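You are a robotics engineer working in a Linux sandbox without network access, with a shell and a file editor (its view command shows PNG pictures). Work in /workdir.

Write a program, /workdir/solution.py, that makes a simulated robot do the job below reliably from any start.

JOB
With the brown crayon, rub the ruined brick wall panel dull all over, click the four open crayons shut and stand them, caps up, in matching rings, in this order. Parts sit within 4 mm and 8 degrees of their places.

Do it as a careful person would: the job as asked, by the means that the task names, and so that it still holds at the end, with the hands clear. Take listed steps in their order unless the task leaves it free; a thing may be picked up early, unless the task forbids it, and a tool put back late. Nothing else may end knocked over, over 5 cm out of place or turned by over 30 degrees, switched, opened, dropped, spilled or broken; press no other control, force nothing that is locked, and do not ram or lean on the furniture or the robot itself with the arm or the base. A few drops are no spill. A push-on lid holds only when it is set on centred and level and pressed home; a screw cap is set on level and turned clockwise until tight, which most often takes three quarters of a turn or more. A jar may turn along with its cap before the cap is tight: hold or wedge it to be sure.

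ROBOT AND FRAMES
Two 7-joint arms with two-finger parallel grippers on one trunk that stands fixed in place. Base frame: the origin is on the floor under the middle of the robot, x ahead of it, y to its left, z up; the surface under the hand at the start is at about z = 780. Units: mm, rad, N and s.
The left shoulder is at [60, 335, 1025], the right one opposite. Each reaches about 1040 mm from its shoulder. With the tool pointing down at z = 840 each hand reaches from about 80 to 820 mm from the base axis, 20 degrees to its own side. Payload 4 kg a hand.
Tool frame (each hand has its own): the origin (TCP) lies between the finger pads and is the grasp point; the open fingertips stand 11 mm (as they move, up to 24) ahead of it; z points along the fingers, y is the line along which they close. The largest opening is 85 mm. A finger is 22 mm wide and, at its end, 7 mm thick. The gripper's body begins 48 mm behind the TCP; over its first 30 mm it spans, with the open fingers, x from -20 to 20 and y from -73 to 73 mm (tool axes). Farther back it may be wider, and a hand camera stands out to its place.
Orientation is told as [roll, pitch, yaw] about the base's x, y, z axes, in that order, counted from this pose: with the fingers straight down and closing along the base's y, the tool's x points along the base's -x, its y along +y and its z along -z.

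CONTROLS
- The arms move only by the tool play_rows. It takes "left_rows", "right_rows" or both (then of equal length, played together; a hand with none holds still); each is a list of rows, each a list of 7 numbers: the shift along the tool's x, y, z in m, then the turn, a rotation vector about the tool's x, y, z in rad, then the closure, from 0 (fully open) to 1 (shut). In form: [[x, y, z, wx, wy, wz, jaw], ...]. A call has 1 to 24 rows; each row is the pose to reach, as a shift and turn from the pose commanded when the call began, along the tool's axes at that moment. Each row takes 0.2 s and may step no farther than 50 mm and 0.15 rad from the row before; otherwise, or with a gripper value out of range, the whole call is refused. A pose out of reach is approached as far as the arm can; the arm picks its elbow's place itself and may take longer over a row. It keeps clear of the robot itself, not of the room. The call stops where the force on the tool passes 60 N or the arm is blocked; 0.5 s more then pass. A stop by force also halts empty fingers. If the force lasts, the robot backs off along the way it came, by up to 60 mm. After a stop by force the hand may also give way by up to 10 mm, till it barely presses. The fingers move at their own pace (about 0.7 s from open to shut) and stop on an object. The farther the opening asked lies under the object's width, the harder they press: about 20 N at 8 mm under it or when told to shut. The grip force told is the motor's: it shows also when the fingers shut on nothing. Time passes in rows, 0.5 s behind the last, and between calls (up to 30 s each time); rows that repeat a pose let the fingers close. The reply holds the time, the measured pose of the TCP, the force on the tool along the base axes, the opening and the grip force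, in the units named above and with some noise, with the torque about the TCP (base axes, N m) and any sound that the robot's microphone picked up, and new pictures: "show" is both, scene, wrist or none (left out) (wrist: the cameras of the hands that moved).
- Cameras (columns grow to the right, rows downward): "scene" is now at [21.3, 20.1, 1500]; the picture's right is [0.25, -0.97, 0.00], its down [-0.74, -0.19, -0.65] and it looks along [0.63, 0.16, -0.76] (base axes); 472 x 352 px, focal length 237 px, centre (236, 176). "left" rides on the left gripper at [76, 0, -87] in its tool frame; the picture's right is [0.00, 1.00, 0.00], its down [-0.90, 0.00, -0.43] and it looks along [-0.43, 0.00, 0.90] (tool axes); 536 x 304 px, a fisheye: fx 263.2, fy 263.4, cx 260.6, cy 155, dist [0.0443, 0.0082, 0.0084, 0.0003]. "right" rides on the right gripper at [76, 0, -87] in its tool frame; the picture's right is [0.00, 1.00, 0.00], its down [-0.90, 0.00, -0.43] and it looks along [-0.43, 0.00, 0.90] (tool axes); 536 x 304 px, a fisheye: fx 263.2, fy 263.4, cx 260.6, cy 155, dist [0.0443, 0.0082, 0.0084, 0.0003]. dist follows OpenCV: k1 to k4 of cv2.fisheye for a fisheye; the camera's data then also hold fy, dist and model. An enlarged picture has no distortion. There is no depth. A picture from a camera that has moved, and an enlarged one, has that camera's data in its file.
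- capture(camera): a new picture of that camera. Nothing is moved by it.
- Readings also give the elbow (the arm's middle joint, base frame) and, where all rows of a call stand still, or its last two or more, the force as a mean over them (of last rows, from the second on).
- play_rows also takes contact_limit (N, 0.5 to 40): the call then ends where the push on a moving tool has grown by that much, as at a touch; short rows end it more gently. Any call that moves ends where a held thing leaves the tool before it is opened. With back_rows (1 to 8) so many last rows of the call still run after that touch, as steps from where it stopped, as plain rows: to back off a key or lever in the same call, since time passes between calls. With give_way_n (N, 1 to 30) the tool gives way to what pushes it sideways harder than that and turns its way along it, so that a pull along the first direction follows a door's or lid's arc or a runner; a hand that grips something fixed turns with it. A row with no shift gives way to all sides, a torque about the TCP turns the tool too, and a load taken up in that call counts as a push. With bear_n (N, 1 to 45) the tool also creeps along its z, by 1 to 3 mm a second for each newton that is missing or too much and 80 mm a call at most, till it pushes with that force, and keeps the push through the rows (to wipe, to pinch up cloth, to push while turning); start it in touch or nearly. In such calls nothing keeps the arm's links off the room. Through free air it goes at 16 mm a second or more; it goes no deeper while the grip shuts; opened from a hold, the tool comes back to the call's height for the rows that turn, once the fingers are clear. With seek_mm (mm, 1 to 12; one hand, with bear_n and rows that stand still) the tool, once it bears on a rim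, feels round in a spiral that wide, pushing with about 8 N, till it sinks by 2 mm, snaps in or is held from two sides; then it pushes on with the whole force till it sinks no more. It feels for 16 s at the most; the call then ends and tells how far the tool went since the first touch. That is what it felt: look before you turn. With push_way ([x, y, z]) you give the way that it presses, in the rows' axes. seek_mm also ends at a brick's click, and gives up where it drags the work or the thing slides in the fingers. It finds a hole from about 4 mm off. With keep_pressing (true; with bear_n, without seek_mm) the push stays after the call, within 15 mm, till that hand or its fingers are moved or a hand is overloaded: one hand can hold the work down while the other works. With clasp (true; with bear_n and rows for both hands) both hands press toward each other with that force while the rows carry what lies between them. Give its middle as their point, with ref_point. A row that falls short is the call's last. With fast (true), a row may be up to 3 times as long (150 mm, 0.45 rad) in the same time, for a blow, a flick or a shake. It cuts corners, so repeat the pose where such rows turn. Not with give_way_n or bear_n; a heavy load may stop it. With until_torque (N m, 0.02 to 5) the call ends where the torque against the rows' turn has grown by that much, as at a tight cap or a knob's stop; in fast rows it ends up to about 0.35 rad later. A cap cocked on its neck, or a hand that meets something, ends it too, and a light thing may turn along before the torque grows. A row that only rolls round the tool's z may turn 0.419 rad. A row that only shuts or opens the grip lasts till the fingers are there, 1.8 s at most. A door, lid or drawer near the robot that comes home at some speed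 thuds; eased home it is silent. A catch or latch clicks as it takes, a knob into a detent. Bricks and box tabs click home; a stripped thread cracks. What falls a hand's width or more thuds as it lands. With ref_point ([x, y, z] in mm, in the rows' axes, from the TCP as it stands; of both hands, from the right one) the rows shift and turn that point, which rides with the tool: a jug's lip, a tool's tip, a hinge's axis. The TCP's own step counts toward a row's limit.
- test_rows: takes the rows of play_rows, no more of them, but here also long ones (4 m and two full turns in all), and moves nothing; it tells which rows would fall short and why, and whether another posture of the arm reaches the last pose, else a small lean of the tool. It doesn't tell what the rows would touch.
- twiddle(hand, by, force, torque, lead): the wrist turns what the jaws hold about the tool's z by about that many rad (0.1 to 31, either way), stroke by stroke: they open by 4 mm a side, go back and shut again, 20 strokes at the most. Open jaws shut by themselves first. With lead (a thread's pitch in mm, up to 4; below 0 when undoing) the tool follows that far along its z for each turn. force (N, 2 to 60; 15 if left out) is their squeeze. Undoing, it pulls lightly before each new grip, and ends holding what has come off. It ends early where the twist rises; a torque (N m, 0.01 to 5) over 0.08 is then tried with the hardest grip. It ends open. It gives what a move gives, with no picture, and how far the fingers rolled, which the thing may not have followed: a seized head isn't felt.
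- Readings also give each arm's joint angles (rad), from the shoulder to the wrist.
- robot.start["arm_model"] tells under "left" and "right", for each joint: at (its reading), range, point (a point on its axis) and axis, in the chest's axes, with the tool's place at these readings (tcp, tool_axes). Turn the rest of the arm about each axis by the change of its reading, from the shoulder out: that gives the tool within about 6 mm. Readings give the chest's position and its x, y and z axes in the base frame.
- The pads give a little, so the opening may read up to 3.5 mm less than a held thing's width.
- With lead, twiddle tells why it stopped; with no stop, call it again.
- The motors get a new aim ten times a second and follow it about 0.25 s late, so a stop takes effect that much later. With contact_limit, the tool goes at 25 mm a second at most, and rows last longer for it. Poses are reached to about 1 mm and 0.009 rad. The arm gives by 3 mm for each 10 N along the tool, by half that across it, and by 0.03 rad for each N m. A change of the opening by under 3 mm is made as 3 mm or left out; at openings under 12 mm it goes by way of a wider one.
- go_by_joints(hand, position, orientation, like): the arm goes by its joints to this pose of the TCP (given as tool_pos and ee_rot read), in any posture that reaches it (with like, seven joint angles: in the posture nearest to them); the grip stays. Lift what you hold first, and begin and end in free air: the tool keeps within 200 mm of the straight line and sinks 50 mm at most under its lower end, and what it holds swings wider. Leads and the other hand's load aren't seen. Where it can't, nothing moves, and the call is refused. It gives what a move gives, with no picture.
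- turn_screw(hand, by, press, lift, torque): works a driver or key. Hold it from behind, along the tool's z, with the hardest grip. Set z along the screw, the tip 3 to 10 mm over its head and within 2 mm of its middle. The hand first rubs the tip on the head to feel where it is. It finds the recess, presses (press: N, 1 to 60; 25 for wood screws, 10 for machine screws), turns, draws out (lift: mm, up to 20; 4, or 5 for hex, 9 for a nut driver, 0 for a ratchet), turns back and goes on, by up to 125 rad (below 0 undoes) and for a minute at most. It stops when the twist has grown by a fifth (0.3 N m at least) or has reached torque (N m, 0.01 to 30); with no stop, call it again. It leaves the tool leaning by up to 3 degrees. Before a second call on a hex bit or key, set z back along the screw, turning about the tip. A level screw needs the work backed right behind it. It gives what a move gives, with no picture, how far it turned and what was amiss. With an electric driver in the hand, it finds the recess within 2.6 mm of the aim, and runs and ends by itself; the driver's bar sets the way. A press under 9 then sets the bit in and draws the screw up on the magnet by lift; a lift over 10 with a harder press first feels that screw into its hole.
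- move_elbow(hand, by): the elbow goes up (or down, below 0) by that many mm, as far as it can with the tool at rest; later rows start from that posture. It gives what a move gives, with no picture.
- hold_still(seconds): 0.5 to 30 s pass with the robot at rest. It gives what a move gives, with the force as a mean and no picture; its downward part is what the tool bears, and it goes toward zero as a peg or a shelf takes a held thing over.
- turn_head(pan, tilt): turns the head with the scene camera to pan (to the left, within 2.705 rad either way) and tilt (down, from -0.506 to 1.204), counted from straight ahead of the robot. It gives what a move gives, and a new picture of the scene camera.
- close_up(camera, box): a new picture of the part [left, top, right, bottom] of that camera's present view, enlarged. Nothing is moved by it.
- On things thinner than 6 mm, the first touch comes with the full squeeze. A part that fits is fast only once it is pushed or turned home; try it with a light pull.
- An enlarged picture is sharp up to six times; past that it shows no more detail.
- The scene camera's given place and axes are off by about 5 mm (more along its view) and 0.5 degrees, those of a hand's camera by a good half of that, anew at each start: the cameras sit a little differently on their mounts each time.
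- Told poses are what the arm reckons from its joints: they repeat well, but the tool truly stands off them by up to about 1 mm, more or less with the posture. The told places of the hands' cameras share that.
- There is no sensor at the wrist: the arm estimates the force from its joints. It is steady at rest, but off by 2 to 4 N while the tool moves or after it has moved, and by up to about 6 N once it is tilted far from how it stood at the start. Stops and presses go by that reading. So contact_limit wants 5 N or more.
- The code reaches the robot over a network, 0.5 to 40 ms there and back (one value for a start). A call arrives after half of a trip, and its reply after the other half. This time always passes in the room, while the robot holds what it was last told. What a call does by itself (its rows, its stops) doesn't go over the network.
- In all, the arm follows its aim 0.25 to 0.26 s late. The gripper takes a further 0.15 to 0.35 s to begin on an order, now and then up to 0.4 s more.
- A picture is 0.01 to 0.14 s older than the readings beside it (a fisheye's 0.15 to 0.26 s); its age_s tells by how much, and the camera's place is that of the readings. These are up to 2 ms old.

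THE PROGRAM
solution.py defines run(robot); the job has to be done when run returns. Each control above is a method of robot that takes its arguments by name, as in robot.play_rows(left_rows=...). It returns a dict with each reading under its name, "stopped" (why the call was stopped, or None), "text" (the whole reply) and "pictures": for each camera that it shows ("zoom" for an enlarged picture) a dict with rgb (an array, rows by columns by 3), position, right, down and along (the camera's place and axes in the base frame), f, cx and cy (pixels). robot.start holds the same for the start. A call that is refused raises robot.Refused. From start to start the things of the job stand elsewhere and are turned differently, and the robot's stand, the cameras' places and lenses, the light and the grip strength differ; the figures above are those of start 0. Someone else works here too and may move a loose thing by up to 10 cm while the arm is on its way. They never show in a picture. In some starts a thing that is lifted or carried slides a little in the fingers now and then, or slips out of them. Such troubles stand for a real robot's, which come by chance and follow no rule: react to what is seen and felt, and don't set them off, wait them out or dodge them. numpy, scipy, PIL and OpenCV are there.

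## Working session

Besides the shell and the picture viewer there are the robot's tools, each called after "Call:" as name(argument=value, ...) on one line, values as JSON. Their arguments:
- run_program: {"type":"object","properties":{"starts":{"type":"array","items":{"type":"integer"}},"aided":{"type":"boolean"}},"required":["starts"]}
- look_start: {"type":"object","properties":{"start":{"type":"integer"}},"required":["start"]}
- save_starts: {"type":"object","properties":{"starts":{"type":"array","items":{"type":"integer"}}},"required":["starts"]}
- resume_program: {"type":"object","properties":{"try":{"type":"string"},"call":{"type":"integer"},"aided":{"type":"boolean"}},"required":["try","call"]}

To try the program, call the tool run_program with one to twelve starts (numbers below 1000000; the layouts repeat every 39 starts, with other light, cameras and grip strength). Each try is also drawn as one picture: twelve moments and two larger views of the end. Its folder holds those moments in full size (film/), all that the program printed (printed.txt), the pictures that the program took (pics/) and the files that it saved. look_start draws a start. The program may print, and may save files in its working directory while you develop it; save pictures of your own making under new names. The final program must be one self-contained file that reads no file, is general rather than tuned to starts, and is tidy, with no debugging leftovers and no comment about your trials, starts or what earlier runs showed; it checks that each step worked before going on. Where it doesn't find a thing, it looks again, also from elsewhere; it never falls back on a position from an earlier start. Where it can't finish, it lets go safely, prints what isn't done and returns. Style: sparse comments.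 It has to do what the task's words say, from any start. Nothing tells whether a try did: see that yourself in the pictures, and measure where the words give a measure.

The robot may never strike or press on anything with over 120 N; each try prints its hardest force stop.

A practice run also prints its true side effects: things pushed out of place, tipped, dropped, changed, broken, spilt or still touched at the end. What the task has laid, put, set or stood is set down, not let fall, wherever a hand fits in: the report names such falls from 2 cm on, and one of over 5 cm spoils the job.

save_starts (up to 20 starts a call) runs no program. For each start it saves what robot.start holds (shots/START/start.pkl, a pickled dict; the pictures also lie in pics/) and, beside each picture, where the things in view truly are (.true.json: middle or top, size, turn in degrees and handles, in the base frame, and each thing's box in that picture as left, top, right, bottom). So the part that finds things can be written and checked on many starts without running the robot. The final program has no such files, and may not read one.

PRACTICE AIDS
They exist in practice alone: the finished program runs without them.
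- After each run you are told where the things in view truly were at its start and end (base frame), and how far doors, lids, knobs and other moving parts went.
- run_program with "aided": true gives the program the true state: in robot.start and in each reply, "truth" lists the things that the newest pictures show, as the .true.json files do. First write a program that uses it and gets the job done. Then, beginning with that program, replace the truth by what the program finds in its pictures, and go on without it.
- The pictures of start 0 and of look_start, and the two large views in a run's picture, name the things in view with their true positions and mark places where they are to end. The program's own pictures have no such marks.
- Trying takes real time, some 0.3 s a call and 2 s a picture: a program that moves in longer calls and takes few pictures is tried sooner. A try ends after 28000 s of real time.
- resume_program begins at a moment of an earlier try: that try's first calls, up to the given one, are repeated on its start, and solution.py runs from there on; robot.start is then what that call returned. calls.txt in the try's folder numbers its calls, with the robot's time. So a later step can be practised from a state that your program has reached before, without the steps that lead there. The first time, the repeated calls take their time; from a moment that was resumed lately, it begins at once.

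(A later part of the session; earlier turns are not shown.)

```bash
cd /workdir; sed -n 340,398p src/e_job.py; cat dev/log.py; cat dev/drop.py
```

```text
                return
        self.doubt(name)
        self.snags[name] = []
        raise Trouble(f'the {name} is out of reach')

    def fetch(self, hand, name, grip):
        for _ in range(4):
            self.bring_within_reach(hand, name, grip)
            if self.take(hand, name, grip.variants, ROOMY):
                return
        raise Trouble(f'the {name} is out of reach')

    # ------------------------------------------------------------ rubbing

    def hold_panel(self, hand):
        """Press the shut fingers on this hand's end of the panel."""
        def pose(option):
            v, heading, lean = option
            panel = self.places['panel']
            fingers = math.sin(lean) * level(panel.angle - math.pi / 2 - hand.side * heading) - math.cos(lean) * UP
            R = frame(np.cross(np.cross(fingers, UP), fingers), fingers)
            return panel.at(hand.side * (panel.half[0] - 12), v) - R @ [-11, 0, FINGERTIP], R

        for _ in range(5):
            panel = self.where('panel')
            self.other(hand).rest()
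            hand.jaw = 0.0
            options = list(itertools.product((0.0, -30.0, 30.0), (1.35, 1.05, 0.75, 1.65), (0.8, 0.65)))
            option = hand.choose(options, lambda option: [hand.hover(panel.centre, pose(option)[1], 250), pose(option)], 0)
            if not option:
                raise Trouble('there is no room to hold the panel')
            hand.travel(*hand.hover(panel.centre, pose(option)[1], 250))
            hand.move(hand.pos)
            if not self.look_again(hand, 'panel'):
                continue
            p, R = pose(option)
            hand.set_gap(0)
            hand.travel(p + 14 * UP, R)
            if hand.touch_down(p, R, 10) and abs(hand.pos[2] - p[2]) < 4.5:
                hand.bear([hand.pose] * 5, 15.0, keep_pressing=True)
                if self.panel_stays(hand):
                    return
            hand.lift(45)
        raise Trouble('the panel could not be held down')

    def panel_stays(self, holder):
        old = self.places['panel']
        score, new = fit_panel(holder.view(), old)
        if score > 0.35:
            self.places['panel'] = new
        return score > 0.35 and apart(new.centre, old.centre) < 8

    def lanes(self, hand, skew):
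        """Zigzag strokes over this hand's half of the panel, as (u, v) points; each sweep lies between the others."""
        length, width = (half - RIM for half in self.places['panel'].half)
        us = np.linspace(length, -4.0, 17)
        rise = math.tan(skew) * (us - us.mean())
        vs = np.linspace(-1, 1, 23) * (width + abs(rise[0]) + 4) + 4 * (self.sweeps[hand] % 3 - 1)
        return [list(zip(hand.side * us[::way], np.clip(np.linspace(a, b, len(us)) + rise[::way], -width, width)))


# ================= development logging
import pickle, sys, time, traceback
np.set_printoptions(precision=1, suppress=True, linewidth=200)
LOG = []
TRUE = {}; FRESH = {}
NAMES = {'panel': 'ruined brick wall panel', 'stand': 'crayon stand'}
def tname(n): return NAMES.get(n, n.replace(' cap', ' crayon cap'))
_print = print
DEV = open('dev.txt', 'w')
def print(*a, **k):
    _print(*a, file=DEV, flush=True)
    if re.match('Trouble|Done|Not done', str(a[0])): _print(*a)
def say(job, *a): print(f"[{job.ncall} {job.readings['clock']:.0f}s]", *a)
_call = Job.call
def call(self, control, **kw):
    self.ncall = getattr(self, 'ncall', 0) + 1
    if control == 'go_by_joints': self.q0 = np.array(self.readings[kw['hand'] + '_joint angles'])
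    if self.readings['clock'] > 2600 or COUNT['look'] > 26 or COUNT['trouble'] > 9: raise SystemExit('dev budget')
    r = _call(self, control, **kw)
    for t in r.get('truth') or []: TRUE[t['name']] = t; FRESH[t['name']] = self.ncall
    if control == 'go_by_joints': say(self, 'joints', kw['hand'], self.q0, '->', np.array(r[kw['hand'] + '_joint angles']))
    if r.get('heard'): say(self, 'heard', r['heard'])
    if r.get('stopped') and 'contact_limit' not in kw: say(self, 'STOP', r['stopped'])
    if control == 'test_rows' and 'every row is in reach' not in r['text'].lower(): say(self, 'noreach', r['text'][:150].replace('\n', ' '))
    return r
Job.call = call
COUNT = Counter()
_play = Hand.play
def play(self, poses, **k):
    try: return _play(self, poses, **k)
    except Trouble as t:
        if 'get there' in str(t) and not k: say(self.job, 'SHORT', self.name, 'at', self.pos, 'for', poses[-1][0], 'q', self.reading('joint angles'), [f.name for f in traceback.extract_stack()[-7:-1]])
        raise
Hand.play = play
def rod_err(rod, R=np.eye(3)):
    t = TRUE.get(tname(rod.name))
    if not t: return ''
    k = TRUE.get(rod.colour + ' crayon twist knob') if rod.kind != 'cap' else None
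    return f"err {R.T @ (rod.centre - t['centre'])}" + (f" axerr {R.T @ (rod.axis - k['axis']) * 57}" if k else f" tilt {t['tilt']}/{math.degrees(math.acos(abs(rod.axis[2]))):.0f} yaw {t['yaw']}")
def wrap(cls, name, after=None, before=None):
    f = getattr(cls, name)
    def g(self, *a, **k):
        if before: before(self, *a, **k)
        r = f(self, *a, **k)
        if after: after(self, r, *a, **k)
        return r
    setattr(cls, name, g)
def thing_err(job, name, hand):
    th = job.places.get(name); t = TRUE.get(tname(name))
    if th is None or name in job.doubted: return 'NOT FOUND'
    if isinstance(th, Rod): return f"{th.centre} {'UP' if th.upright else round(math.degrees(bearing(th.axis)))} " + rod_err(th, hand.rot)
    return f"{th.centre} " + (f"{math.degrees(th.angle):.1f}" if name == 'panel' else '') + (f" err {(th.centre - t['centre'])[:2]}" if t else '')
wrap(Job, 'note', lambda j, r, name, th: say(j, 'note', name, getattr(th, 'kind', ''), thing_err(j, name, j.left)) if sys._getframe(2).f_code.co_name == 'search' else None)
wrap(Job, 'look_down', before=lambda *a: COUNT.update(['look']))
wrap(Job, 'let_go', before=lambda *a: COUNT.update(['trouble']))
wrap(Job, 'push_cap_home', before=lambda j: say(j, '  q', j.left.reading('joint angles'), j.right.reading('joint angles')))
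wrap(Job, 'check_wax', before=lambda j, h, *a: say(j, '  q', j.left.reading('joint angles'), j.right.reading('joint angles')))
wrap(Job, 'watch', lambda j, r, ring: say(j, '  q', j.left.reading('joint angles'), j.right.reading('joint angles')))
_choose = Hand.choose
def choose(self, options, poses, gap=None, target=None, least=TIGHT, enough=4.0):
    r = _choose(self, options, poses, gap, target, least, enough)
    if enough != 4.0: say(self.job, '  skews', self.name, r, np.round([[self.clearance(*pose, gap, target) for pose in poses(o)] for o in options], 1).tolist())
    rooms = [min(self.clearance(*pose, gap, target) for pose in poses(o)) for o in ([r] if r else options)]
    if rooms and max(rooms) < -2: say(self.job, '  tight', self.name, target and target.name, r, np.round(max(rooms), 1))
    return r
Hand.choose = choose
SCORES = []
wrap(Job, 'judge', lambda j, r, name, hand, p: SCORES.append(f'{r[0]:.2f}'))
def scores():
    s = ' '.join(SCORES[-4:]); SCORES.clear(); return 'sc ' + s
wrap(Job, 'look_again', before=lambda *a: SCORES.clear())
wrap(Job, 'look_again', lambda j, r, hand, name: say(j, 'look', hand.name, name, r, scores(), thing_err(j, name, hand)))
wrap(Job, 'panel_stays', lambda j, r, hand: say(j, 'stays', r, thing_err(j, 'panel', hand)))
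wrap(Job, 'close_on', lambda j, r, hand, rod, grip: say(j, 'took', hand.name, rod.name, 'roll', grip.roll, 'gap', hand.gap, hand.reading('gripper_force'), hand.held.centre, hand.held.axis * 10, 'q', hand.reading('joint angles')))
wrap(Hand, 'calibrate', lambda h, r: say(h.job, 'calib', h.name, h.camera_shift, 'q', h.reading('joint angles')))
wrap(Hand, 'feel', lambda h, r, p, R, *a: say(h.job, '  feel', h.name, r, 'short', h.pos - p, 'z', round(h.pos[2], 1), 'F', h.before, h.reading('ft_force'), f"mouth {h.job.mouth():.1f} FL {h.job.left.reading('ft_force')}" if h.job.left.held and h.job.right.held else ''))
BEAR = []
wrap(Hand, 'bear', lambda h, r, poses, f, **k: BEAR.append(f"{h.pos[2]:.1f}/{h.reading('ft_force')[2]:.0f}"))
def flush(h, *a):
    if BEAR: say(h.job, '  bear', ' '.join(BEAR)); BEAR.clear()
wrap(Hand, 'lift', before=flush)
wrap(Hand, 'idle_force', lambda h, r: say(h.job, 'idle', r))
def pre(h, *a): h.before = h.reading('ft_force')
wrap(Hand, 'feel', before=pre)
for n in ('rub', 'cap', 'stand_up', 'let_go', 'lay'):
    wrap(Job, n, before=lambda j, *a, n=n: say(j, '==', n, getattr(a[0], 'name', a[0]) if a else ''))
def vkey(v):
    return ({k: x for k, x in v.data.items() if k != 'rgb'}, int(np.asarray(v.data['rgb'])[::16, ::16].astype(int).sum()), v.eye,
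            v.rgb.sum((0, 1), dtype=float) * 255 / np.asarray(v.data['rgb'], float).sum((0, 1)))
_find_rods = find_rods
def find_rods(view, area, colour, kind, panel=None):
    r = _find_rods(view, area, colour, kind, panel)
    n = tname(Rod(colour, kind, X, X).name)
    LOG.append(('find', vkey(view), area, colour, kind, panel and panel.__dict__, TRUE.get(n) if FRESH.get(n, -9) >= JOB.ncall - 8 else None, JOB.ncall))
    return r
_fit_held = fit_held
CHEAT = False
def true_held(held, p, R):
    t = TRUE.get(tname(held.name))
    if not t or FRESH.get(t['name'], -9) < JOB.ncall - 1: return None
    ax = R @ held.axis
    k = TRUE.get(held.colour + ' crayon twist knob') if held.kind != 'cap' else None
    if k and FRESH[k['name']] >= JOB.ncall - 1: a = np.array(k['axis'], float)
    else:
        ti, ya = math.radians(t['tilt']), math.radians(t['yaw'])
        cands = [s * (math.sin(ti) * level(ya + q * math.pi / 2) + math.cos(ti) * UP) for s in (1, -1) for q in range(4)]
        a = max(cands, key=lambda c: c @ ax)
        if held.kind != 'cap' and abs(a @ ax) < 0.9: a = ax
        if held.kind == 'cap' or not k: a = flat(unit(flat(ax))) * math.sqrt(1 - a[2] ** 2) + a[2] * UP
    return replace(held, centre=np.array(t['centre'], float), axis=unit(a)).carried(R.T, -R.T @ p)
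def diff(a, b):
    """slide, sink at the pads, lateral, tilt, swing"""
    sink = np.cross(b.axis, Y); s = (PAD_MIDDLE - b.centre) @ b.axis
    d = a.at(s) - b.at(s)
    return np.array([d @ b.axis, d @ sink, d[1], 57.3 * (a.axis - b.axis) @ sink, 57.3 * (a.axis - b.axis)[1]])
def fit_held(held, p, R, views, search=True):
    score, new = _fit_held(held, p, R, views, search)
    true = true_held(held, p, R)
    note = f"prior-true {diff(held, true)} fit-true {diff(new, true)}" if true else f"fit-prior {diff(new, held)}"
    if KEEP: LOG.append(('held', held.__dict__, p, R, [vkey(v) for v in views], search, true and true.__dict__, JOB.ncall))
    if CHEAT and true and (score < 0.3 or np.abs(diff(new, true) / [2.5, 2, 2, 2.5, 2.5]).max() > 1):
        note += ' CHEAT'; new = true; s0 = score; score = 1.0; note += f' {s0:.2f}'
    say(JOB, f"   held {held.name} n{len(views)} sc {score:.2f}", note, (TRUE.get('brown crayon stick') or {}).get('now', '') if held.colour == 'brown' else '')
    return score, new
_see_ring = Job.see_ring
def see_ring(self, colour, views):
    centre = self.places['stand'].rings[colour]
    T = TRUE.get('crayon stand'); z = np.array([v.eye[2] for v in views])
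    LOG.append(('ring', [vkey(v) for v in views], centre, colour, T, JOB.ncall))
    new = _see_ring(self, colour, views)
    err = ''
    if T:
        rings = [np.array(T['centre']) + 35.36 * level(math.radians(T['yaw'] + 45 + 90 * k)) for k in range(4)]
        err = min((new - r for r in rings), key=np.linalg.norm)[:2]
    print(f"   ring {colour} n{len(views)} {new[:2]} d {(new - centre)[:2]} err {err} dz {np.array([v.eye[2] for v in views]) - z}")
    return new
Job.see_ring = see_ring
_standing = standing_likeness
def standing_likeness(view, crayon):
    s = _standing(view, crayon); print(f'   standing {crayon.colour} {s:.2f}', rod_err(crayon)); return s
KEEP = True
wrap(Job, 'panel_redness', lambda j, r: say(j, 'redness', j.viewpoint[0].name, j.viewpoint[1:], np.round(100 * (r if j.fresh is None else j.fresh - r)).astype(int).tolist()))
RESUME = None
def enc(t): return t and (type(t).__name__, t.__dict__)
def dec(t): return t and globals()[t[0]](**t[1])
def checkpoint(j):
    st = dict(places={k: enc(v) for k, v in j.places.items()}, blocked=[enc(b) for b in j.blocked],
              views=[(v.data, v.eye) for v in j.table_views],
              hands=[dict(jaw=h.jaw, lens=h.lens, camera_shift=h.camera_shift, gains=h.gains) for h in j.hands], held=[enc(h.held) for h in j.hands],
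              strokes=[j.sweeps[h] for h in j.hands], vp=j.viewpoint and (j.viewpoint[0].name, *j.viewpoint[1:]), plain={k: getattr(j, k) for k in ('fresh', 'dull', 'sweeps_wanted', 'doubted', 'shut', 'stood', 'ncall', 'mistakes')})
    pickle.dump(st, open(f'ck_{j.ncall}.pkl', 'wb'))
def restore(robot, f):
    st = pickle.load(open(f, 'rb'))
    robot.start['pictures'] = dict(left=None, right=None)
    j = Job(robot)
    j.places = {k: dec(v) for k, v in st['places'].items()}; j.blocked = [dec(b) for b in st['blocked']]
    j.table_views = [View(d, e - np.array(d['position'])) for d, e in st['views']]
    for h, d, held, n in zip(j.hands, st['hands'], st['held'], st['strokes']):
        h.__dict__.update(d); h.held = dec(held); j.sweeps[h] = n
    j.viewpoint = st['vp'] and (getattr(j, st['vp'][0]), *st['vp'][1:]); j.__dict__.update(st['plain'])
    return j
for n in ('rub', 'cap', 'stand_up'):
    wrap(Job, n, before=lambda j, *a: checkpoint(j))
def tweak(job): pass
def run(robot):
    global JOB
    if RESUME: JOB = restore(robot, RESUME)
    else: JOB = Job(robot); JOB.ncall = 0
    try:
        tweak(JOB)
        JOB.work()
    except (Exception, SystemExit):
        traceback.print_exc(file=__import__('sys').stdout, limit=-3)
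    say(JOB, 'END', JOB.dull, JOB.shut, JOB.stood)
    if KEEP: pickle.dump(LOG, open('log.pkl', 'wb'))


def tweak(job):
    rng = np.random.default_rng(int(np.asarray(job.robot.start['pictures']['left']['rgb'], np.int64).sum()) % 2 ** 31)
    picks = set(rng.choice(np.arange(1, 26), 2, replace=False).tolist())
    print('picks', picks)
    count = Counter()
    _travel = Hand.travel
    def travel(self, p, R):
        count['n'] += bool(self.held)
        if self.held and count['n'] in picks:
            up, *over, down = self.route(p, R)
            path = straight(self.pose, up, 20.0) + [up]
            for pose in over:
                path += straight(path[-1], pose)
            self.play(path[:rng.integers(1, len(path) + 1)])
            say(job, 'DROP', self.name, self.held.name, self.held.kind, self.rod.centre, self.rod.axis, sys._getframe(1).f_code.co_name)
            for jaw in (0.7, 1.0):
                self.jaw = jaw
                job.call('play_rows', **self.rows([self.pose] * 2))
            job.check_holds()
        _travel(self, p, R)
    Hand.travel = travel
```

```bash
cd /workdir; cat src/d_hand.py src/c_things.py
```

```text
# ---------------------------------------------------------------- one arm

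def straight(start, end, step=35.0):
    """Poses from start (left out) to end, in steps that a row may take."""
    (p, R), (q, S) = start, end
    twist = Rotation.from_matrix(R.T @ S).as_rotvec()
    n = max(1, math.ceil(apart(p, q) / step), math.ceil(np.linalg.norm(twist) / 0.12))
    return [(p + (q - p) * k / n, R @ turn(twist * k / n)) for k in range(1, n + 1)]


def yaw_and_lean(R):
    cross = np.cross(-UP, R[:, 2])
    lean = cross * angle_between(-UP, R[:, 2]) / max(np.linalg.norm(cross), 1e-9)
    return bearing(-turn(-lean) @ R[:, 0]), lean


class Hand:
    def __init__(self, job, name):
        self.job, self.name = job, name
        self.side = 1 if name == 'left' else -1
        self.shoulder = np.array([60.0, 335.0 * self.side, 1025.0])
        self.jaw = 0.0
        self.held = None
        self.lens = job.readings['pictures'][name]
        self.camera_shift, self.gains = np.zeros(3), 1.0

    def reading(self, key):
        return np.array(self.job.readings[f'{self.name}_{key}'], float)

    @property
    def pos(self):
        return self.reading('tool_pos')

    @property
    def rot(self):
        return Rotation.from_euler('xyz', self.reading('ee_rot')).as_matrix() @ pointing_down(0)

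    @property
    def pose(self):
        return self.pos, self.rot

    @property
    def gap(self):
        return float(self.reading('finger_gap'))

    @property
    def rod(self):
        """What the hand holds, in the base frame."""
        return self.held.carried(self.rot, self.pos)

    def rows(self, poses):
        p, R = self.pose
        return {self.name + '_rows': [
            [float(v) for v in (*(R.T @ (q - p) / 1000), *Rotation.from_matrix(R.T @ S).as_rotvec(), self.jaw)]
            for q, S in poses]}

    def play(self, poses, **options):
        for k in range(0, len(poses), 24):
            part = poses[k:k + 24]
            reply = self.job.call('play_rows', **self.rows(part), **options)
            self.job.check_holds()
            if reply['stopped'] and 'contact_limit' in options:
                break
            strayed = apart(self.pos, part[-1][0]) > 12 or np.trace(self.rot.T @ part[-1][1]) < 2.99
            if reply['stopped'] or (strayed and not options):
                raise Trouble(f'the {self.name} hand did not get there: {reply["stopped"] or "it fell short"}')
        return reply

    def move(self, p, R=None, step=25.0):
        path = straight(self.pose, (p, self.rot if R is None else R), step)
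        self.play(path + path[-1:])

    def lift(self, height):
        """Straight up, also out of a push, during which the hand's aim lies deeper than the hand."""
        self.play(straight(self.pose, (self.pos + height * UP, self.rot), 12.0), show='none')

    def settle(self, p, R, within=0.5):
        for _ in range(3):
            self.move(p, R, 10.0)
            if apart(self.pos, p) < within:
                break

    def feel(self, p, R, limit=5.0):
        """Go toward p until the hand meets something; tells whether it did."""
        return bool(self.play(straight(self.pose, (p, R), 4.0), contact_limit=limit)['stopped'])

    def touch_down(self, p, R, past):
        """Feel for what is expected at p. An early stop may be noise in the force, so it is tried again."""
        for _ in range(3):
            touched = self.feel(p - past * UP, R)
            if self.pos[2] < p[2] + 4.5:
                break
        return touched

    def bear(self, poses, force, **options):
        return self.play(poses, bear_n=force, push_way=[float(v) for v in self.rot.T @ -UP], **options)

    def idle_force(self):
        """The upward force that the arm reads here in free air; it differs from one move to the next."""
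        p, forces = self.pos, []
        for way in (X, Y, -X, -Y):
            self.move(p + 6 * way)
            forces.append(self.reading('ft_force')[2])
        return np.mean(forces)

    def set_gap(self, gap):
        self.jaw = 1 - gap / 85
        self.play([self.pose] * 2)

    def windup(self, p, R):
        """How far the hand is turned from the end of the last joint's range, where the camera faces the shoulder."""
        outward = bearing(p - 300 * R[:, 2] - self.shoulder)
        return (self.side * (yaw_and_lean(R)[0] - outward) + 0.3) % (2 * math.pi) - 0.3

    def hull(self, gap=None):
        """Spheres (x, y, z, radius) around the hand and what it holds."""
        half = (max(self.gap, 85 * (1 - self.jaw)) if gap is None else gap) / 2
        spheres = [(0, way * (half + y), z, r) for way in (1, -1) for y, z, r in ((3, 12, 13), (12, -30, 22))]
        spheres += [(0, 0, z, 50) for z in (-95, -160, -230, -300)] + [(*(CAMERA + y * Y), 28) for y in (-30, 30)]
        if self.held:
            spheres += [(*point, RADIUS) for point in self.held.points(6)]
        return np.array(spheres, float)

    def clearance(self, p, R, gap, target):
        """The room between the hand at that pose and the other hand or any thing but its target."""
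        other = self.job.other(self)
        mine, theirs = self.hull(gap), other.hull()
        centres = mine[:, :3] @ R.T + p
        gaps = [np.linalg.norm(centres[:, None] - (theirs[:, :3] @ other.rot.T + other.pos), axis=-1) - theirs[:, 3]]
        for centre, radius, top in self.job.obstacles(target):
            beside = np.linalg.norm((centres - centre)[:, :2], axis=1) - radius
            gaps.append(np.hypot(np.maximum(beside, 0), np.maximum(centres[:, 2] - top, 0)))
        return (np.column_stack(gaps).min(1) - mine[:, 3]).min()

    def choose(self, options, poses, gap=None, target=None, least=TIGHT, enough=4.0):
        """The first option whose poses are in reach and clear of everything, else the roomiest in reach."""
        rooms = [min(enough, *(self.clearance(*pose, gap, target) for pose in poses(option))) for option in options]
        for k in np.argsort(np.negative(rooms), kind='stable'):
            if rooms[k] > least and self.reaches(*poses(options[k])):
                return options[k]
        return None

    def clear_height(self, p, R, hull):
        """The lowest height at which the hand, turned so, passes over everything at p."""
        offsets = hull[:, :3] @ R.T
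        floor = np.full(len(hull), MAT + 26)
        for centre, radius, top in self.job.obstacles():
            near = np.linalg.norm((p + offsets - centre)[:, :2], axis=1) < radius + hull[:, 3] + 15
            floor[near] = np.maximum(floor[near], top + 14)
        return (floor + hull[:, 3] - offsets[:, 2]).max()

    def route(self, p, R):
        """Corners of a way to p, R that passes over everything and turns the wrist within its range."""
        start, S = self.pose
        (yaw0, lean0), (yaw1, lean1) = yaw_and_lean(S), yaw_and_lean(R)
        wound = self.windup(start, S)
        wound += 2 * math.pi * round((math.pi - self.reading('joint angles')[6] - wound) / (2 * math.pi))
        yaw1 += 2 * math.pi * round((self.side * (self.windup(p, R) - wound) - (yaw1 - yaw0)) / (2 * math.pi))
        hull, way = self.hull(), []
        for t in np.linspace(0, 1, 25):
            q = start + t * (p - start)
            Q = turn(lean0 + t * (lean1 - lean0)) @ pointing_down(yaw0 + t * (yaw1 - yaw0))
            way.append((q, Q, self.clear_height(q, Q, hull)))
        top = max(z for *_, z in way)
        ends = np.linspace(max(top, start[2]), max(top, p[2]), len(way))
        return [(flat(q) + z * UP, Q) for (q, Q, _), z in zip(way, ends)][::3] + [(p, R)]

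    def reaches(self, *poses):
        if any(apart(p - 300 * R[:, 2], self.shoulder) > 830 for p, R in poses):
            return False
        reply = self.job.call('test_rows', **self.rows(self.route(*poses[0]) + list(poses[1:])))
        return 'every row is in reach' in reply['text'].lower()

    def travel(self, p, R):
        up, *over, down = self.route(p, R)
        path = straight(self.pose, up, 20.0) + [up]
        for pose in over:
            path += straight(path[-1], pose)
        self.play(path + path[-1:] + straight(path[-1], down, 20.0) + [down])

    def rest(self):
        """Out of the other hand's way; near it, the hand first goes aside and only then turns."""
        if self.pos[1] * self.side > 290 and self.pos[0] < 420:
            return
        if apart(self.pos, self.job.other(self).pos) < 220:
            p = self.pos + 100 * self.side * Y
            self.travel(flat(p) + max(p[2], self.clear_height(p, self.rot, self.hull())) * UP, self.rot)
        p, R = np.array([370.0, 340.0 * self.side, 0.0]), pointing_down(self.side)
        self.travel(p + UP * (self.clear_height(p, R, self.hull()) if self.held else 930.0), R)

    def unwind(self):
        """Where the arm is twisted, go by the joints to an easy posture, high up and to the side."""
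        easy = np.array([0.0, 0.0, 0.0, 1.55, 0.0, 1.6, 2.1])
        if np.all(np.abs(self.reading('joint angles') - easy) < [1.3, 1.6, 1.3, 9, 1.3, 1.6, 9]):
            return
        if self.pos[2] < 990:
            self.job.other(self).rest()
            self.play(straight(self.pose, (flat(self.pos) + 1000 * UP, self.rot)), show='none')
        with suppress(Trouble):
            self.job.call('go_by_joints', hand=self.name, position=[400.0, 340.0 * self.side, 1080.0],
                          orientation=[0.0, 0.0, float(self.side)], like=easy.tolist())

    def view(self, points=None, margin=20.0):
        """A picture of the hand's camera: all of it, or enlarged around these points."""
        if points is None:
            picture = self.job.call('capture', camera=self.name)['pictures'][self.name]
        else:
            lens = self.lens
            size = np.array(lens['rgb'].shape[1::-1])
            axes = np.array([[0, 1, 0], [-0.903, 0, -0.431], [-0.431, 0, 0.903]])
            seen = ((np.reshape(points, (-1, 3)) - self.pos) @ self.rot - CAMERA - self.camera_shift) @ axes.T
            uv = project(lens, seen)
            half = min(np.ptp(uv, axis=0).max() / 2 + margin * lens['f'] / np.linalg.norm(seen, axis=1).min(), size[1] / 2)
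            middle = np.clip((uv.min(0) + uv.max(0)) / 2, half, size - half)
            box = [int(v) for v in (*(middle - half), *(middle + half))]
            picture = self.job.call('close_up', camera=self.name, box=box)['pictures']['zoom']
        return View(picture, self.rot @ self.camera_shift, self.gains)

    def hover(self, point, R, distance=200.0):
        """The pose from which the camera has the point well in view."""
        return point - R @ (CAMERA + distance * np.array([-0.35, 0, 0.937])), R

    def calibrate(self):
        found = []
        for x, y in ((305, 150), (320, 250), (350, 60), (280, 200)):
            self.travel(np.array([x, y * self.side, 880.0]), pointing_down(0.15 * self.side))
            p, R = self.pose
            view = self.view(p + np.array([[11, 48, 11], [-11, -48, -12]]) @ R.T, 10)
            found.append(finger_shift(view, p, R, self.gap))
            if found[-1][0] > 0.8:
                break
        self.camera_shift = max(found, key=lambda t: t[0])[1]

    def inspect(self, views=(), search=True):
        """Measure anew how the rod sits in the fingers; the first view has to be this hand's own."""
        score, held = fit_held(self.held, *self.pose, views or [self.view(self.rod.points(), 22)], search)
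        if score < 0.25:
            raise Trouble(f'the {held.name} is not seen as it should be in the fingers')
        self.held = held


# ---------------------------------------------------------------- panel and stand

def panel_outline(panel, eye):
    """Silhouette of the panel: the foot of the sides that face the eye, else the edge of the top."""
    parts = []
    t = np.linspace(-0.85, 0.85, 14)
    for u, v in ((1, 0), (-1, 0), (0, 1), (0, -1)):
        points = panel.at(panel.half[0] * (u + t * abs(v)), panel.half[1] * (v + t * abs(u)))
        normal = panel.at(u, v) - panel.centre
        if normal @ (eye - points[0]) > 0:
            points[:, 2] = MAT
        parts.append((points, np.tile(normal, (len(t), 1)), np.tile(3 * np.cross(UP, normal), (len(t), 1))))
    return [np.vstack(column) for column in zip(*parts)]


def panel_likeness(view, panel, margin):
    u, v = np.meshgrid(*(np.linspace(-h + 3, h - 3, 13) for h in panel.half))
    points, normals, _ = panel_outline(panel, view.eye)
    inner, outer = (view.shade('warm', points + d * normals).mean() for d in (-margin, margin))
    return min(1.0, view.shade('brick', panel.at(u, v)).mean() / 0.35) * (inner - outer)


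def shifted(panel, x):
    return replace(panel, centre=panel.centre + [x[0], x[1], 0], angle=panel.angle + x[2] / 80)


def fit_panel(view, panel):
    """Glare may hide an edge, so the outline's size is left free too."""
    def outline(x, _):
        return panel_outline(replace(shifted(panel, x), half=x[3:] + panel.half), view.eye)

    panel = shifted(panel, climb(lambda x: panel_likeness(view, shifted(panel, x), 4), [0] * 3, [4] * 3, 2)[1])
    panel = shifted(panel, fit_edges([view], outline, [5.0] * 3 + [4.0] * 2, (5, 3), lambda v: v.tint('warm'))[0])
    return panel_likeness(view, panel, 3), panel


def find_panel(view, area):
    found = []
    for spot in view.spots('brick', PANEL_TOP, 90, area, 3):
        start = Panel(spot, 0.0)
        _, x = max((climb(lambda x: panel_likeness(view, shifted(start, x), 12), [0, 0, 80 * angle], [12] * 3, 2)
                    for angle in np.radians(np.arange(0, 180, 20))), key=lambda t: t[0])
        score, panel = fit_panel(view, shifted(start, x))
        quarters = round(panel.angle / (math.pi / 2)) - 1
        half = PANEL_HALF[::-1] if quarters % 2 else PANEL_HALF
        found.append((score, Panel(panel.centre, panel.angle - quarters * math.pi / 2, half)))
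    return found


def redness(view, panel):
    """How much redder than green each patch of the panel is; brown wax makes it less so."""
    u, v = np.meshgrid(*(np.linspace(-h + 5, h - 5, 100) for h in panel.half))
    patches = view.sample(view.rgb, panel.at(u, v)).reshape(5, 20, 5, 20, 3).mean((1, 3)) + 0.01
    return np.log(patches[..., 0] / patches[..., 1])


def ring_outline(centres, radius=RING_RADIUS):
    normals = np.array([level(a) for a in np.linspace(0, 2 * math.pi, 32, endpoint=False)] * len(centres))
    return np.repeat(centres, 32, 0) + radius * normals, normals, np.cross(UP, normals)


def ring_likeness(view, centre, colour):
    on, off = (ring_outline([centre], r)[0] for r in (13.5, 21.0))
    if colour != 'brown':
        return view.shade(colour, on).mean() - view.shade(colour, off).mean()
    dark, light = (view.sample(view.rgb, points).max(1) for points in (on, off))
    return ramp(dark / (light + 0.01), 0.9, 0.65).mean()


def find_stand(view, area):
    def corners(x):
        reach = RING_PITCH / math.sqrt(2)
        return np.array([[x[0], x[1], STAND_TOP] + reach * level(x[2] / 35 + k * math.pi / 2) for k in range(4)])

    def score(x, order):
        return np.mean([ring_likeness(view, centre, colour) for centre, colour in zip(corners(x), order)])

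    trials = []
    for spot in view.spots('green', STAND_TOP, 45, area, 4):
        _, (gx, gy) = climb(lambda x: ring_likeness(view, [*x, STAND_TOP], 'green'), spot[:2], [6, 6], 3)
        for angle in np.radians(np.arange(0, 360, 10)):
            x = [*([gx, gy] - RING_PITCH / math.sqrt(2) * level(angle)[:2]), 35 * angle]
            for rest in itertools.permutations(('brown', 'yellow', 'red')):
                trials.append((score(x, ('green', *rest)), x, ('green', *rest)))
    if not trials:
        return []
    _, x, order = max(trials, key=lambda t: t[0])
    _, x = climb(lambda x: score(x, order), x, [2, 2, 2], 2)
    x += fit_edges([view], lambda d, _: ring_outline(corners(x + d)), [4.0] * 3, (4, 2.5))[0]
    return [(score(x, order), Stand(corners(x).mean(0), dict(zip(order, corners(x)))))]


def fit_ring(view, centre, colour):
    _, x = climb(lambda x: ring_likeness(view, centre + flat(x), colour) - 0.004 * np.hypot(*x), [0, 0], [3, 3], 2)
    x += fit_edges([view], lambda d, _: ring_outline([centre + flat(x + d)]), [3.0, 3.0], (4, 2.5))[0]
    return ring_likeness(view, centre + flat(x), colour), centre + flat(x)


def cross_sights(views, points):
    """Where two lines of sight cross, seen from above. Each view is moved up or down to agree with that."""
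    sights = [point - view.eye for view, point in zip(views, points)]
    beyond = np.linalg.solve(np.transpose([sights[0][:2], -sights[1][:2]]), (points[1] - points[0])[:2])
    for view, sight, share in zip(views, sights, beyond):
        view.eye = view.eye - share * sight[2] * UP
    return points[0] + beyond[0] * flat(sights[0])
```

```bash
cd /workdir; cat src/a_geometry.py; cat src/b_vision.py | head -250
```

```text
"""Rub the brick panel with the brown crayon, cap the four crayons and stand them in their rings."""
import itertools
import math
import re
from collections import Counter, defaultdict
from contextlib import suppress
from dataclasses import dataclass, replace
from functools import partial

import cv2
import numpy as np
from scipy.optimize import least_squares
from scipy.spatial.transform import Rotation

X, Y, UP = np.eye(3)
COLOURS = ('brown', 'yellow', 'green', 'red')

# Heights in the base frame and sizes of the things, in mm.
TABLE, MAT = 780.0, 786.0
PANEL_HALF, PANEL_TOP = (73.0, 55.0), MAT + 7
STAND_TOP, RING_PITCH, RING_RADIUS = MAT + 48, 50.0, 17.5
RADIUS = 7.5
BENCH = (250.0, 870.0, -480.0, 480.0)
KNOB_END, SHOULDER, CAP_HALF = -61.0, 35.5, 20.0

# In the tool's axes, in mm.
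FINGERTIP = 23.5
PAD_MIDDLE = np.array([0.0, 0.0, 15.0])
CAMERA = np.array([76.0, 0.0, -87.0])

# Least room around the hand, in mm; its model is a little larger than the hand.
ROOMY, TIGHT = -3.0, -12.0


class Trouble(Exception):
    """A step did not go as it should and has to be tried again."""


def unit(v):
    return np.asarray(v, float) / np.linalg.norm(v)


def turn(vector):
    return Rotation.from_rotvec(vector).as_matrix()


def level(angle):
    return np.array([math.cos(angle), math.sin(angle), 0.0])


def bearing(v):
    return math.atan2(v[1], v[0])


def flat(v):
    return np.array([v[0], v[1], 0.0])


def apart(a, b):
    return float(np.linalg.norm(np.asarray(a) - b))


def angle_between(a, b):
    return math.acos(np.clip(unit(a) @ unit(b), -1, 1))


def frame(x, toward):
    """Axes with x as given and z as near to toward as it can be."""
    y = unit(np.cross(toward, x))
    return np.column_stack([unit(x), y, np.cross(unit(x), y)])


def pointing_down(yaw):
    return frame(-level(yaw), -UP)


def ramp(v, zero, one):
    return np.clip((v - zero) / (one - zero), 0, 1)


@dataclass
class Rod:
    """A crayon ('open' or 'shut') or a 'cap'; its axis points to the tip or the cap's mouth."""
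    colour: str
    kind: str
    centre: np.ndarray
    axis: np.ndarray

    @property
    def name(self):
        return self.colour + (' cap' if self.kind == 'cap' else ' crayon')

    @property
    def span(self):
        if self.kind == 'cap':
            return -CAP_HALF, CAP_HALF
        if self.kind == 'shut':
            return KNOB_END, SHOULDER + 2 * CAP_HALF
        return KNOB_END, 70.5 if self.colour == 'brown' else 56.5

    @property
    def sections(self):
        """(from, to, radius, tint) along the axis."""
        back, front = self.span
        if self.kind == 'cap':
            return [(back, front, RADIUS, self.colour)]
        body = [(back, -43.0, 7.15, self.colour), (-35.0, SHOULDER, RADIUS, 'white')]
        if self.kind == 'shut':
            return body + [(SHOULDER, front, RADIUS, self.colour)]
        return body + [(42.5, 56.5, 5.0, self.colour)]

    @property
    def ends(self):
        """(place, way, radius) of each end but the wax, which may stand out more or less."""
        ends = [(self.span[0], -1, self.sections[0][2]), (self.span[1], 1, RADIUS)]
        return ends[:1] if self.kind == 'open' else ends

    @property
    def marks(self):
        """(place, way, radius) of each border between white and colour; the white lies that way."""
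        if self.kind == 'cap':
            return []
        white_neck = self.kind == 'open' and self.colour != 'brown'
        return [(-43.0, 1, 7.3), (-40.0, -1, RADIUS), (-35.0, 1, RADIUS),
                (42.5, -1, 5.5) if white_neck else (SHOULDER, -1, RADIUS)]

    @property
    def upright(self):
        return abs(self.axis[2]) > 0.7

    def at(self, s):
        return self.centre + np.multiply.outer(s, self.axis)

    def points(self, count=2):
        return self.at(np.linspace(*self.span, count))

    def distance(self, other):
        return np.linalg.norm(self.points(20)[:, None] - other.points(20), axis=-1).min()

    def carried(self, R, p):
        return replace(self, centre=R @ self.centre + p, axis=R @ self.axis)

    def hand_pose(self, s, point, axis, fingers):
        """For a rod in the tool's axes: the tool's pose that brings its place s to the point, along axis."""
        R = frame(axis, fingers) @ frame(self.axis, UP).T
        return point - R @ self.at(s), R


@dataclass
class Panel:
    centre: np.ndarray
    angle: float
    half: tuple = PANEL_HALF

    def at(self, u, v):
        """Point of the top: u runs to the robot's left, v away from the robot."""
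        return (self.centre + np.multiply.outer(u, level(self.angle))
                + np.multiply.outer(v, level(self.angle - math.pi / 2)))

    def holds(self, point):
        return np.all(np.abs((turn(-self.angle * UP) @ (point - self.centre))[:2]) < self.half)


@dataclass
class Stand:
    centre: np.ndarray
    rings: dict


# ---------------------------------------------------------------- pictures

class View:
    """A picture, brightened if it is dark, together with its camera."""

    def __init__(self, picture, shift=0.0, gains=1.0):
        self.data = picture
        rgb = np.asarray(picture['rgb']) / 255 * gains
        self.rgb = np.float32(rgb * max(1.0, 0.75 / max(np.percentile(rgb.max(2), 98), 0.3)))
        self.eye = np.asarray(picture['position'], float) + shift
        self.axes = np.array([picture[k] for k in ('right', 'down', 'along')], float)
        self.tints = {}

    def pixel(self, points):
        return project(self.data, (points - self.eye) @ self.axes.T)

    def sees(self, points, margin=2):
        uv = self.pixel(points)
        return np.all((uv >= margin) & (uv <= np.array(self.rgb.shape[1::-1]) - 1 - margin), -1)

    def sample(self, image, points):
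        uv = self.pixel(points).astype(np.float32)
        count = uv[..., 0].size
        grid = np.resize(uv, (-(-count // 512), 512, 2))
        values = cv2.remap(image, grid, None, cv2.INTER_LINEAR)
        return values.reshape(-1, *image.shape[2:])[:count].reshape(uv.shape[:-1] + image.shape[2:])

    def surroundings(self, image):
        """The median over some 60 mm around each pixel."""
        scale = min(1.0, 0.5 * max(self.eye[2] - MAT, 150) / self.data['f'])
        small = cv2.resize(np.uint8(255 * np.clip(image, 0, 1)), None, fx=scale, fy=scale, interpolation=cv2.INTER_AREA)
        return cv2.resize(cv2.medianBlur(small, 31), image.shape[::-1]) / 255

    def tint(self, name):
        """How much each pixel is of that colour, from 0 to 1."""
        if not self.tints:
            hue, sat, val = cv2.split(cv2.cvtColor(cv2.GaussianBlur(self.rgb, (0, 0), 0.6), cv2.COLOR_RGB2HSV))
            hue = (hue + 180) % 360 - 180
            lit = ramp(val, 0.04, 0.10)
            ground_sat, ground_val = (self.surroundings(c) for c in (sat, val))
            dim = np.float32(ramp(val / np.where(ground_sat > 0.15, ground_val + 0.01, np.percentile(val, 97)), 0.78, 0.6))
            self.tints = {
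                'red': ramp(hue, -15, -5) * ramp(hue, 22, 15) * ramp(sat, 0.50, 0.66) * lit,
                'yellow': ramp(hue, 34, 40) * ramp(hue, 64, 56) * ramp(sat, 0.46, 0.60) * ramp(val, 0.25, 0.4),
                'green': ramp(hue, 55, 65) * ramp(hue, 130, 110) * ramp(sat, 0.25, 0.42) * lit,
                'brown': ramp(hue, 15, 22) * ramp(hue, 56, 47) * ramp(sat, 0.16, 0.28) * dim * lit,
                'white': ramp(sat, 0.30, 0.18) * ramp(val, 0.32, 0.5),
                'brick': ramp(hue, -15, -5) * ramp(hue, 33, 26) * ramp(sat, 0.15, 0.28) * lit,
                'warm': ramp(hue, -15, -5) * ramp(hue, 62, 52) * ramp(sat, 0.09, 0.24) * lit,
                'dark': ramp(val, 0.5, 0.35) * ramp(sat, 0.4, 0.25),
                'light': np.log(val + 0.04),
                'pale': np.log(val * (1 - sat) + 0.04),
            }
        return self.tints[name]

    def shade(self, name, points):
        return self.sample(self.tint(name), points)

    def spots(self, name, z, size, area, count):
        """The places at height z, within area, where most of that colour gathers."""
        grid = level_grid(area, z, size / 6)
        mass = cv2.GaussianBlur(self.shade(name, grid), (0, 0), 2)
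        return [grid[k] for k in peaks(mass - 0.7 * cv2.GaussianBlur(mass, (0, 0), 7), count)]

    def floor(self, point):
        """Height of what a thing at that point lies on: the dark mat or the table."""
        ring = flat(point) + MAT * UP + np.array([25 * level(a) for a in np.arange(0, 6.28, 0.1)])
        ring = ring[self.sees(ring)]
        return MAT if len(ring) and self.shade('dark', ring).mean() > 0.25 else TABLE

    def bare(self, points):
        """Whether nothing but even, light table shows at these points."""
        colours = self.sample(self.rgb, points)
        usual = np.median(colours, axis=0)
        return self.sees(points).all() and usual[0] > 0.35 and np.abs(colours - usual).max() < 0.2


def level_grid(area, z, step):
    x, y = np.meshgrid(np.arange(area[0], area[1], step), np.arange(area[2], area[3], step))
    return np.stack([x, y, np.full(x.shape, z)], -1)


def peaks(values, count):
    found = map(tuple, np.argwhere((values == cv2.dilate(values, np.ones((7, 7)))) & (values > 0.12)))
    return sorted(found, key=lambda k: -values[k])[:count]


def white_gains(view):
    """Gains that make the grid lines of the mat grey."""
    light = view.rgb.max(2)
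    ground = cv2.morphologyEx(light, cv2.MORPH_OPEN, np.ones((9, 9)))
    lines = view.rgb[(ground < 0.35) & (light > ground + 0.15) & (light < 0.95)]
    if len(lines) < 300:
        return 1.0
    return 1 / np.clip(np.median(lines / lines.mean(1, keepdims=True), 0), 0.85, 1.15)


def project(camera, points):
    """Pixels of points given in the camera's axes."""
    x, y, z = np.moveaxis(points, -1, 0)
    if camera.get('model') == 'fisheye':
        r = np.maximum(np.hypot(x, y), 1e-9)
        t = np.arctan2(r, z)
        scale = t * np.polyval([*camera['dist'][::-1], 1], t * t) / r
    else:
        scale = 1 / np.maximum(z, 1.0)
    return np.stack([camera['cx'] + camera['f'] * x * scale,
                     camera['cy'] + camera.get('fy', camera['f']) * y * scale], -1)


def climb(score, x, steps, rounds=4):
    """Maximise score by coordinate steps that halve from round to round."""
    x, steps = np.array(x, float), np.array(steps, float)
    best = score(x)
    for _ in range(rounds):
        for _ in range(10):
            trials = [x + sign * step for step in np.diag(steps) for sign in (1, -1)]
            scores = [score(t) for t in trials]
            if max(scores) <= best:
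                break
            best, x = max(scores), trials[int(np.argmax(scores))]
        steps /= 2
    return best, x


def fit_edges(views, outline, spread, reaches, feature=lambda view: view.rgb):
    """Fit a model's outline to the edges in the views.

    outline(x, view) gives points, outward normals and half-runs along the edge; x starts at zero and
    spread tells how far it may go. Returns x and the share of the outline that lies on an edge.
    """
    x = np.zeros(len(spread))
    for reach in reaches:
        offsets = np.linspace(-reach, reach, 41)
        found = []
        for view in views:
            points, normals, runs = outline(x, view)
            probes = (points[:, None, None] + offsets[:, None, None] * normals[:, None, None]
                      + np.linspace(-1, 1, 7)[:, None] * runs[:, None, None])
            profile = view.sample(feature(view), probes).mean(2).reshape(len(points), len(offsets), -1)
            rise = np.linalg.norm(profile[:, 4:] - profile[:, :-4], axis=-1) * (1 - 0.5 * (offsets[2:-2] / reach) ** 2)
            rise = cv2.GaussianBlur(rise, (5, 1), 1)
            k = np.clip(rise.argmax(1), 1, rise.shape[1] - 2)
            before, peak, after = (rise[np.arange(len(k)), k + d] for d in (-1, 0, 1))
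            bend = np.minimum(before - 2 * peak + after, -1e-6)
            offset = offsets[k + 2] + np.clip((before - after) / (2 * bend), -1, 1) * reach / 20
            weight = np.sqrt(ramp(np.ptp(profile, axis=1).max(1), 0.03, 0.2)) * view.sees(probes).all((1, 2))
            along = view.pixel(points + runs) - view.pixel(points - runs)
            across = along[:, ::-1] * [1, -1] / np.linalg.norm(along, axis=1, keepdims=True)
            per_mm = view.data['f'] / np.linalg.norm(points - view.eye, axis=1, keepdims=True)
            found.append((view, view.pixel(points + offset[:, None] * normals), across / per_mm, weight))

        def misses(x):
            return np.concatenate([((v.pixel(outline(x, v)[0]) - uv) * n).sum(1) for v, uv, n, _ in found])

        weights = np.concatenate([w for *_, w in found])

        def residuals(x):
            miss = misses(x) / (reach / 8)
            return np.r_[weights * np.sign(miss) * np.sqrt(np.log1p(miss ** 2)), x / spread]

        x = least_squares(residuals, x, x_scale=spread, max_nfev=15).x
    return x, float(np.mean((np.abs(misses(x)) < reach / 3) * (weights > 0.4)))


def finger_shift(view, p, R, gap):
    """Where the hand's camera truly sits, in the tool's axes, from the outline of the open pads."""
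    rows = []
    for side in (1, -1):
        face = side * gap / 2
        rows += [([9.2, face + side * d, 9.1], [0.84, 0, 0.54], [0, 0.6, 0]) for d in (1.5, 3, 4.5, 6)]
        rows += [([d, face, 9.8], [0, -side, 0], [1, 0, 0]) for d in (-6, -3, 0, 3, 6)]
        rows += [([-11, face, d], [0, -side, 0], [0, 0, 1]) for d in (3, 0, -3, -6, -9)]
    points, normals, runs = (np.array(column, float) @ R.T for column in zip(*rows))
    points += p
    shifts = np.array(list(itertools.product(range(-13, 14), range(-10, 11), range(-18, 19, 2))))
    inner, outer = (view.sample(view.rgb, points - (shifts @ R.T)[:, None] + d * normals).sum(-1) for d in (-0.8, 0.8))
    start = shifts[np.minimum(outer - inner, 0.6).mean(1).argmax()]
    x, share = fit_edges([view], lambda x, _: (points - R @ (start + x), normals, runs), [4.0] * 3, (2.0, 1.2))
    return share, start + x


# ---------------------------------------------------------------- crayons and caps

def facing(rod, eye):
    """Unit vectors across the rod: toward the eye, and to the side as the eye sees it."""
    side = unit(np.cross(rod.axis, eye - rod.centre))
    return np.cross(side, rod.axis), side


def end_arc(rod, eye, s, way, radius, angles):
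    near, side = facing(rod, eye)
    if way * rod.axis @ (eye - rod.at(s)) > 0:
        near = -near
    cos, sin = np.cos(angles)[:, None], np.sin(angles)[:, None]
    return rod.at(s) + radius * (cos * near + sin * side), cos * side - sin * near


def visible(view, rod, a, b, hidden):
    """Twelve places between a and b that are in the picture and outside the hidden stretch, or none."""
    s = np.linspace(a, b, 24)
    s = s[((s <= hidden[0]) | (s >= hidden[1])) & view.sees(rod.at(s))]
    return s[np.linspace(0, len(s) - 1, 12 * (len(s) > 1)).astype(int)]


def section_scores(view, rod, margin, hidden=(0, 0)):
    """For each section: how much more of its colour shows on it than beside it, apart from a hidden stretch."""
    near, side = facing(rod, view.eye)
    angles = np.linspace(-1.0, 1.0, 6)
    ring = np.cos(angles)[:, None] * near + np.sin(angles)[:, None] * side
    scores = []
    for a, b, radius, tint in rod.sections:
        s = visible(view, rod, a + 0.7, b - 0.7, hidden)
        if not len(s):
            continue
        flanks = [rod.at(s) + way * (radius + margin) * side for way in (1, -1)]
        for end, way, _ in rod.ends:
            if rod.kind == 'cap' and not hidden[0] < end < hidden[1]:
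                flanks += [end_arc(rod, view.eye, end + way * d * margin, way, radius, angles)[0] for d in (0.5, 1)]
        points = np.vstack([*(rod.at(s)[:, None] + radius * ring), *flanks])
        shade, light = view.shade(tint, points), view.shade('light', points)
        low, high = np.sort(light[:72])[[10, -11]]
        beside = (shade[72:] * ramp(light[72:] - high, 0.3, 0.1) * ramp(low - light[72:], 0.5, 0.2)).reshape(-1, 12).mean(1)
        scores.append((tint, shade[:72].mean() - (0.1 if tint == 'white' else 0.5) * (beside.mean() + beside.max())))
    return scores


def mark_scores(view, rod, width, hidden=(0, 0)):
    """For each mark in view: how much paler its white side is."""
    marks = np.array([mark for mark in rod.marks if not hidden[0] < mark[0] < hidden[1]]).reshape(-1, 3, 1)
    if not len(marks):
        return []
    near, side = facing(rod, view.eye)
    s = marks[:, 0] + marks[:, 1] * min(width, 2.2) * np.array([0.5, 1.0, -0.5, -1.0])
    fan = np.array([near, 0.92 * near + 0.4 * side, 0.92 * near - 0.4 * side])
    points = rod.at(s)[:, :, None] + marks[:, 2, None, None] * fan
    pale = view.shade('pale', points).mean(2)
    return list(np.clip(pale @ [1, 1, -1, -1] / 1.2, -1, 1)[view.sees(points).all((1, 2))])


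def likeness(view, rod, margin):
    if not view.sees(rod.points()).all():
        return 0.0
    scores = [score for _, score in section_scores(view, rod, margin)]
    marks = mark_scores(view, rod, margin + 0.5)
    if marks:
        scores.append(np.mean(marks))
    return 0.4 * np.mean(scores) + 0.4 * min(scores) + 0.2 * scores[-1]
```

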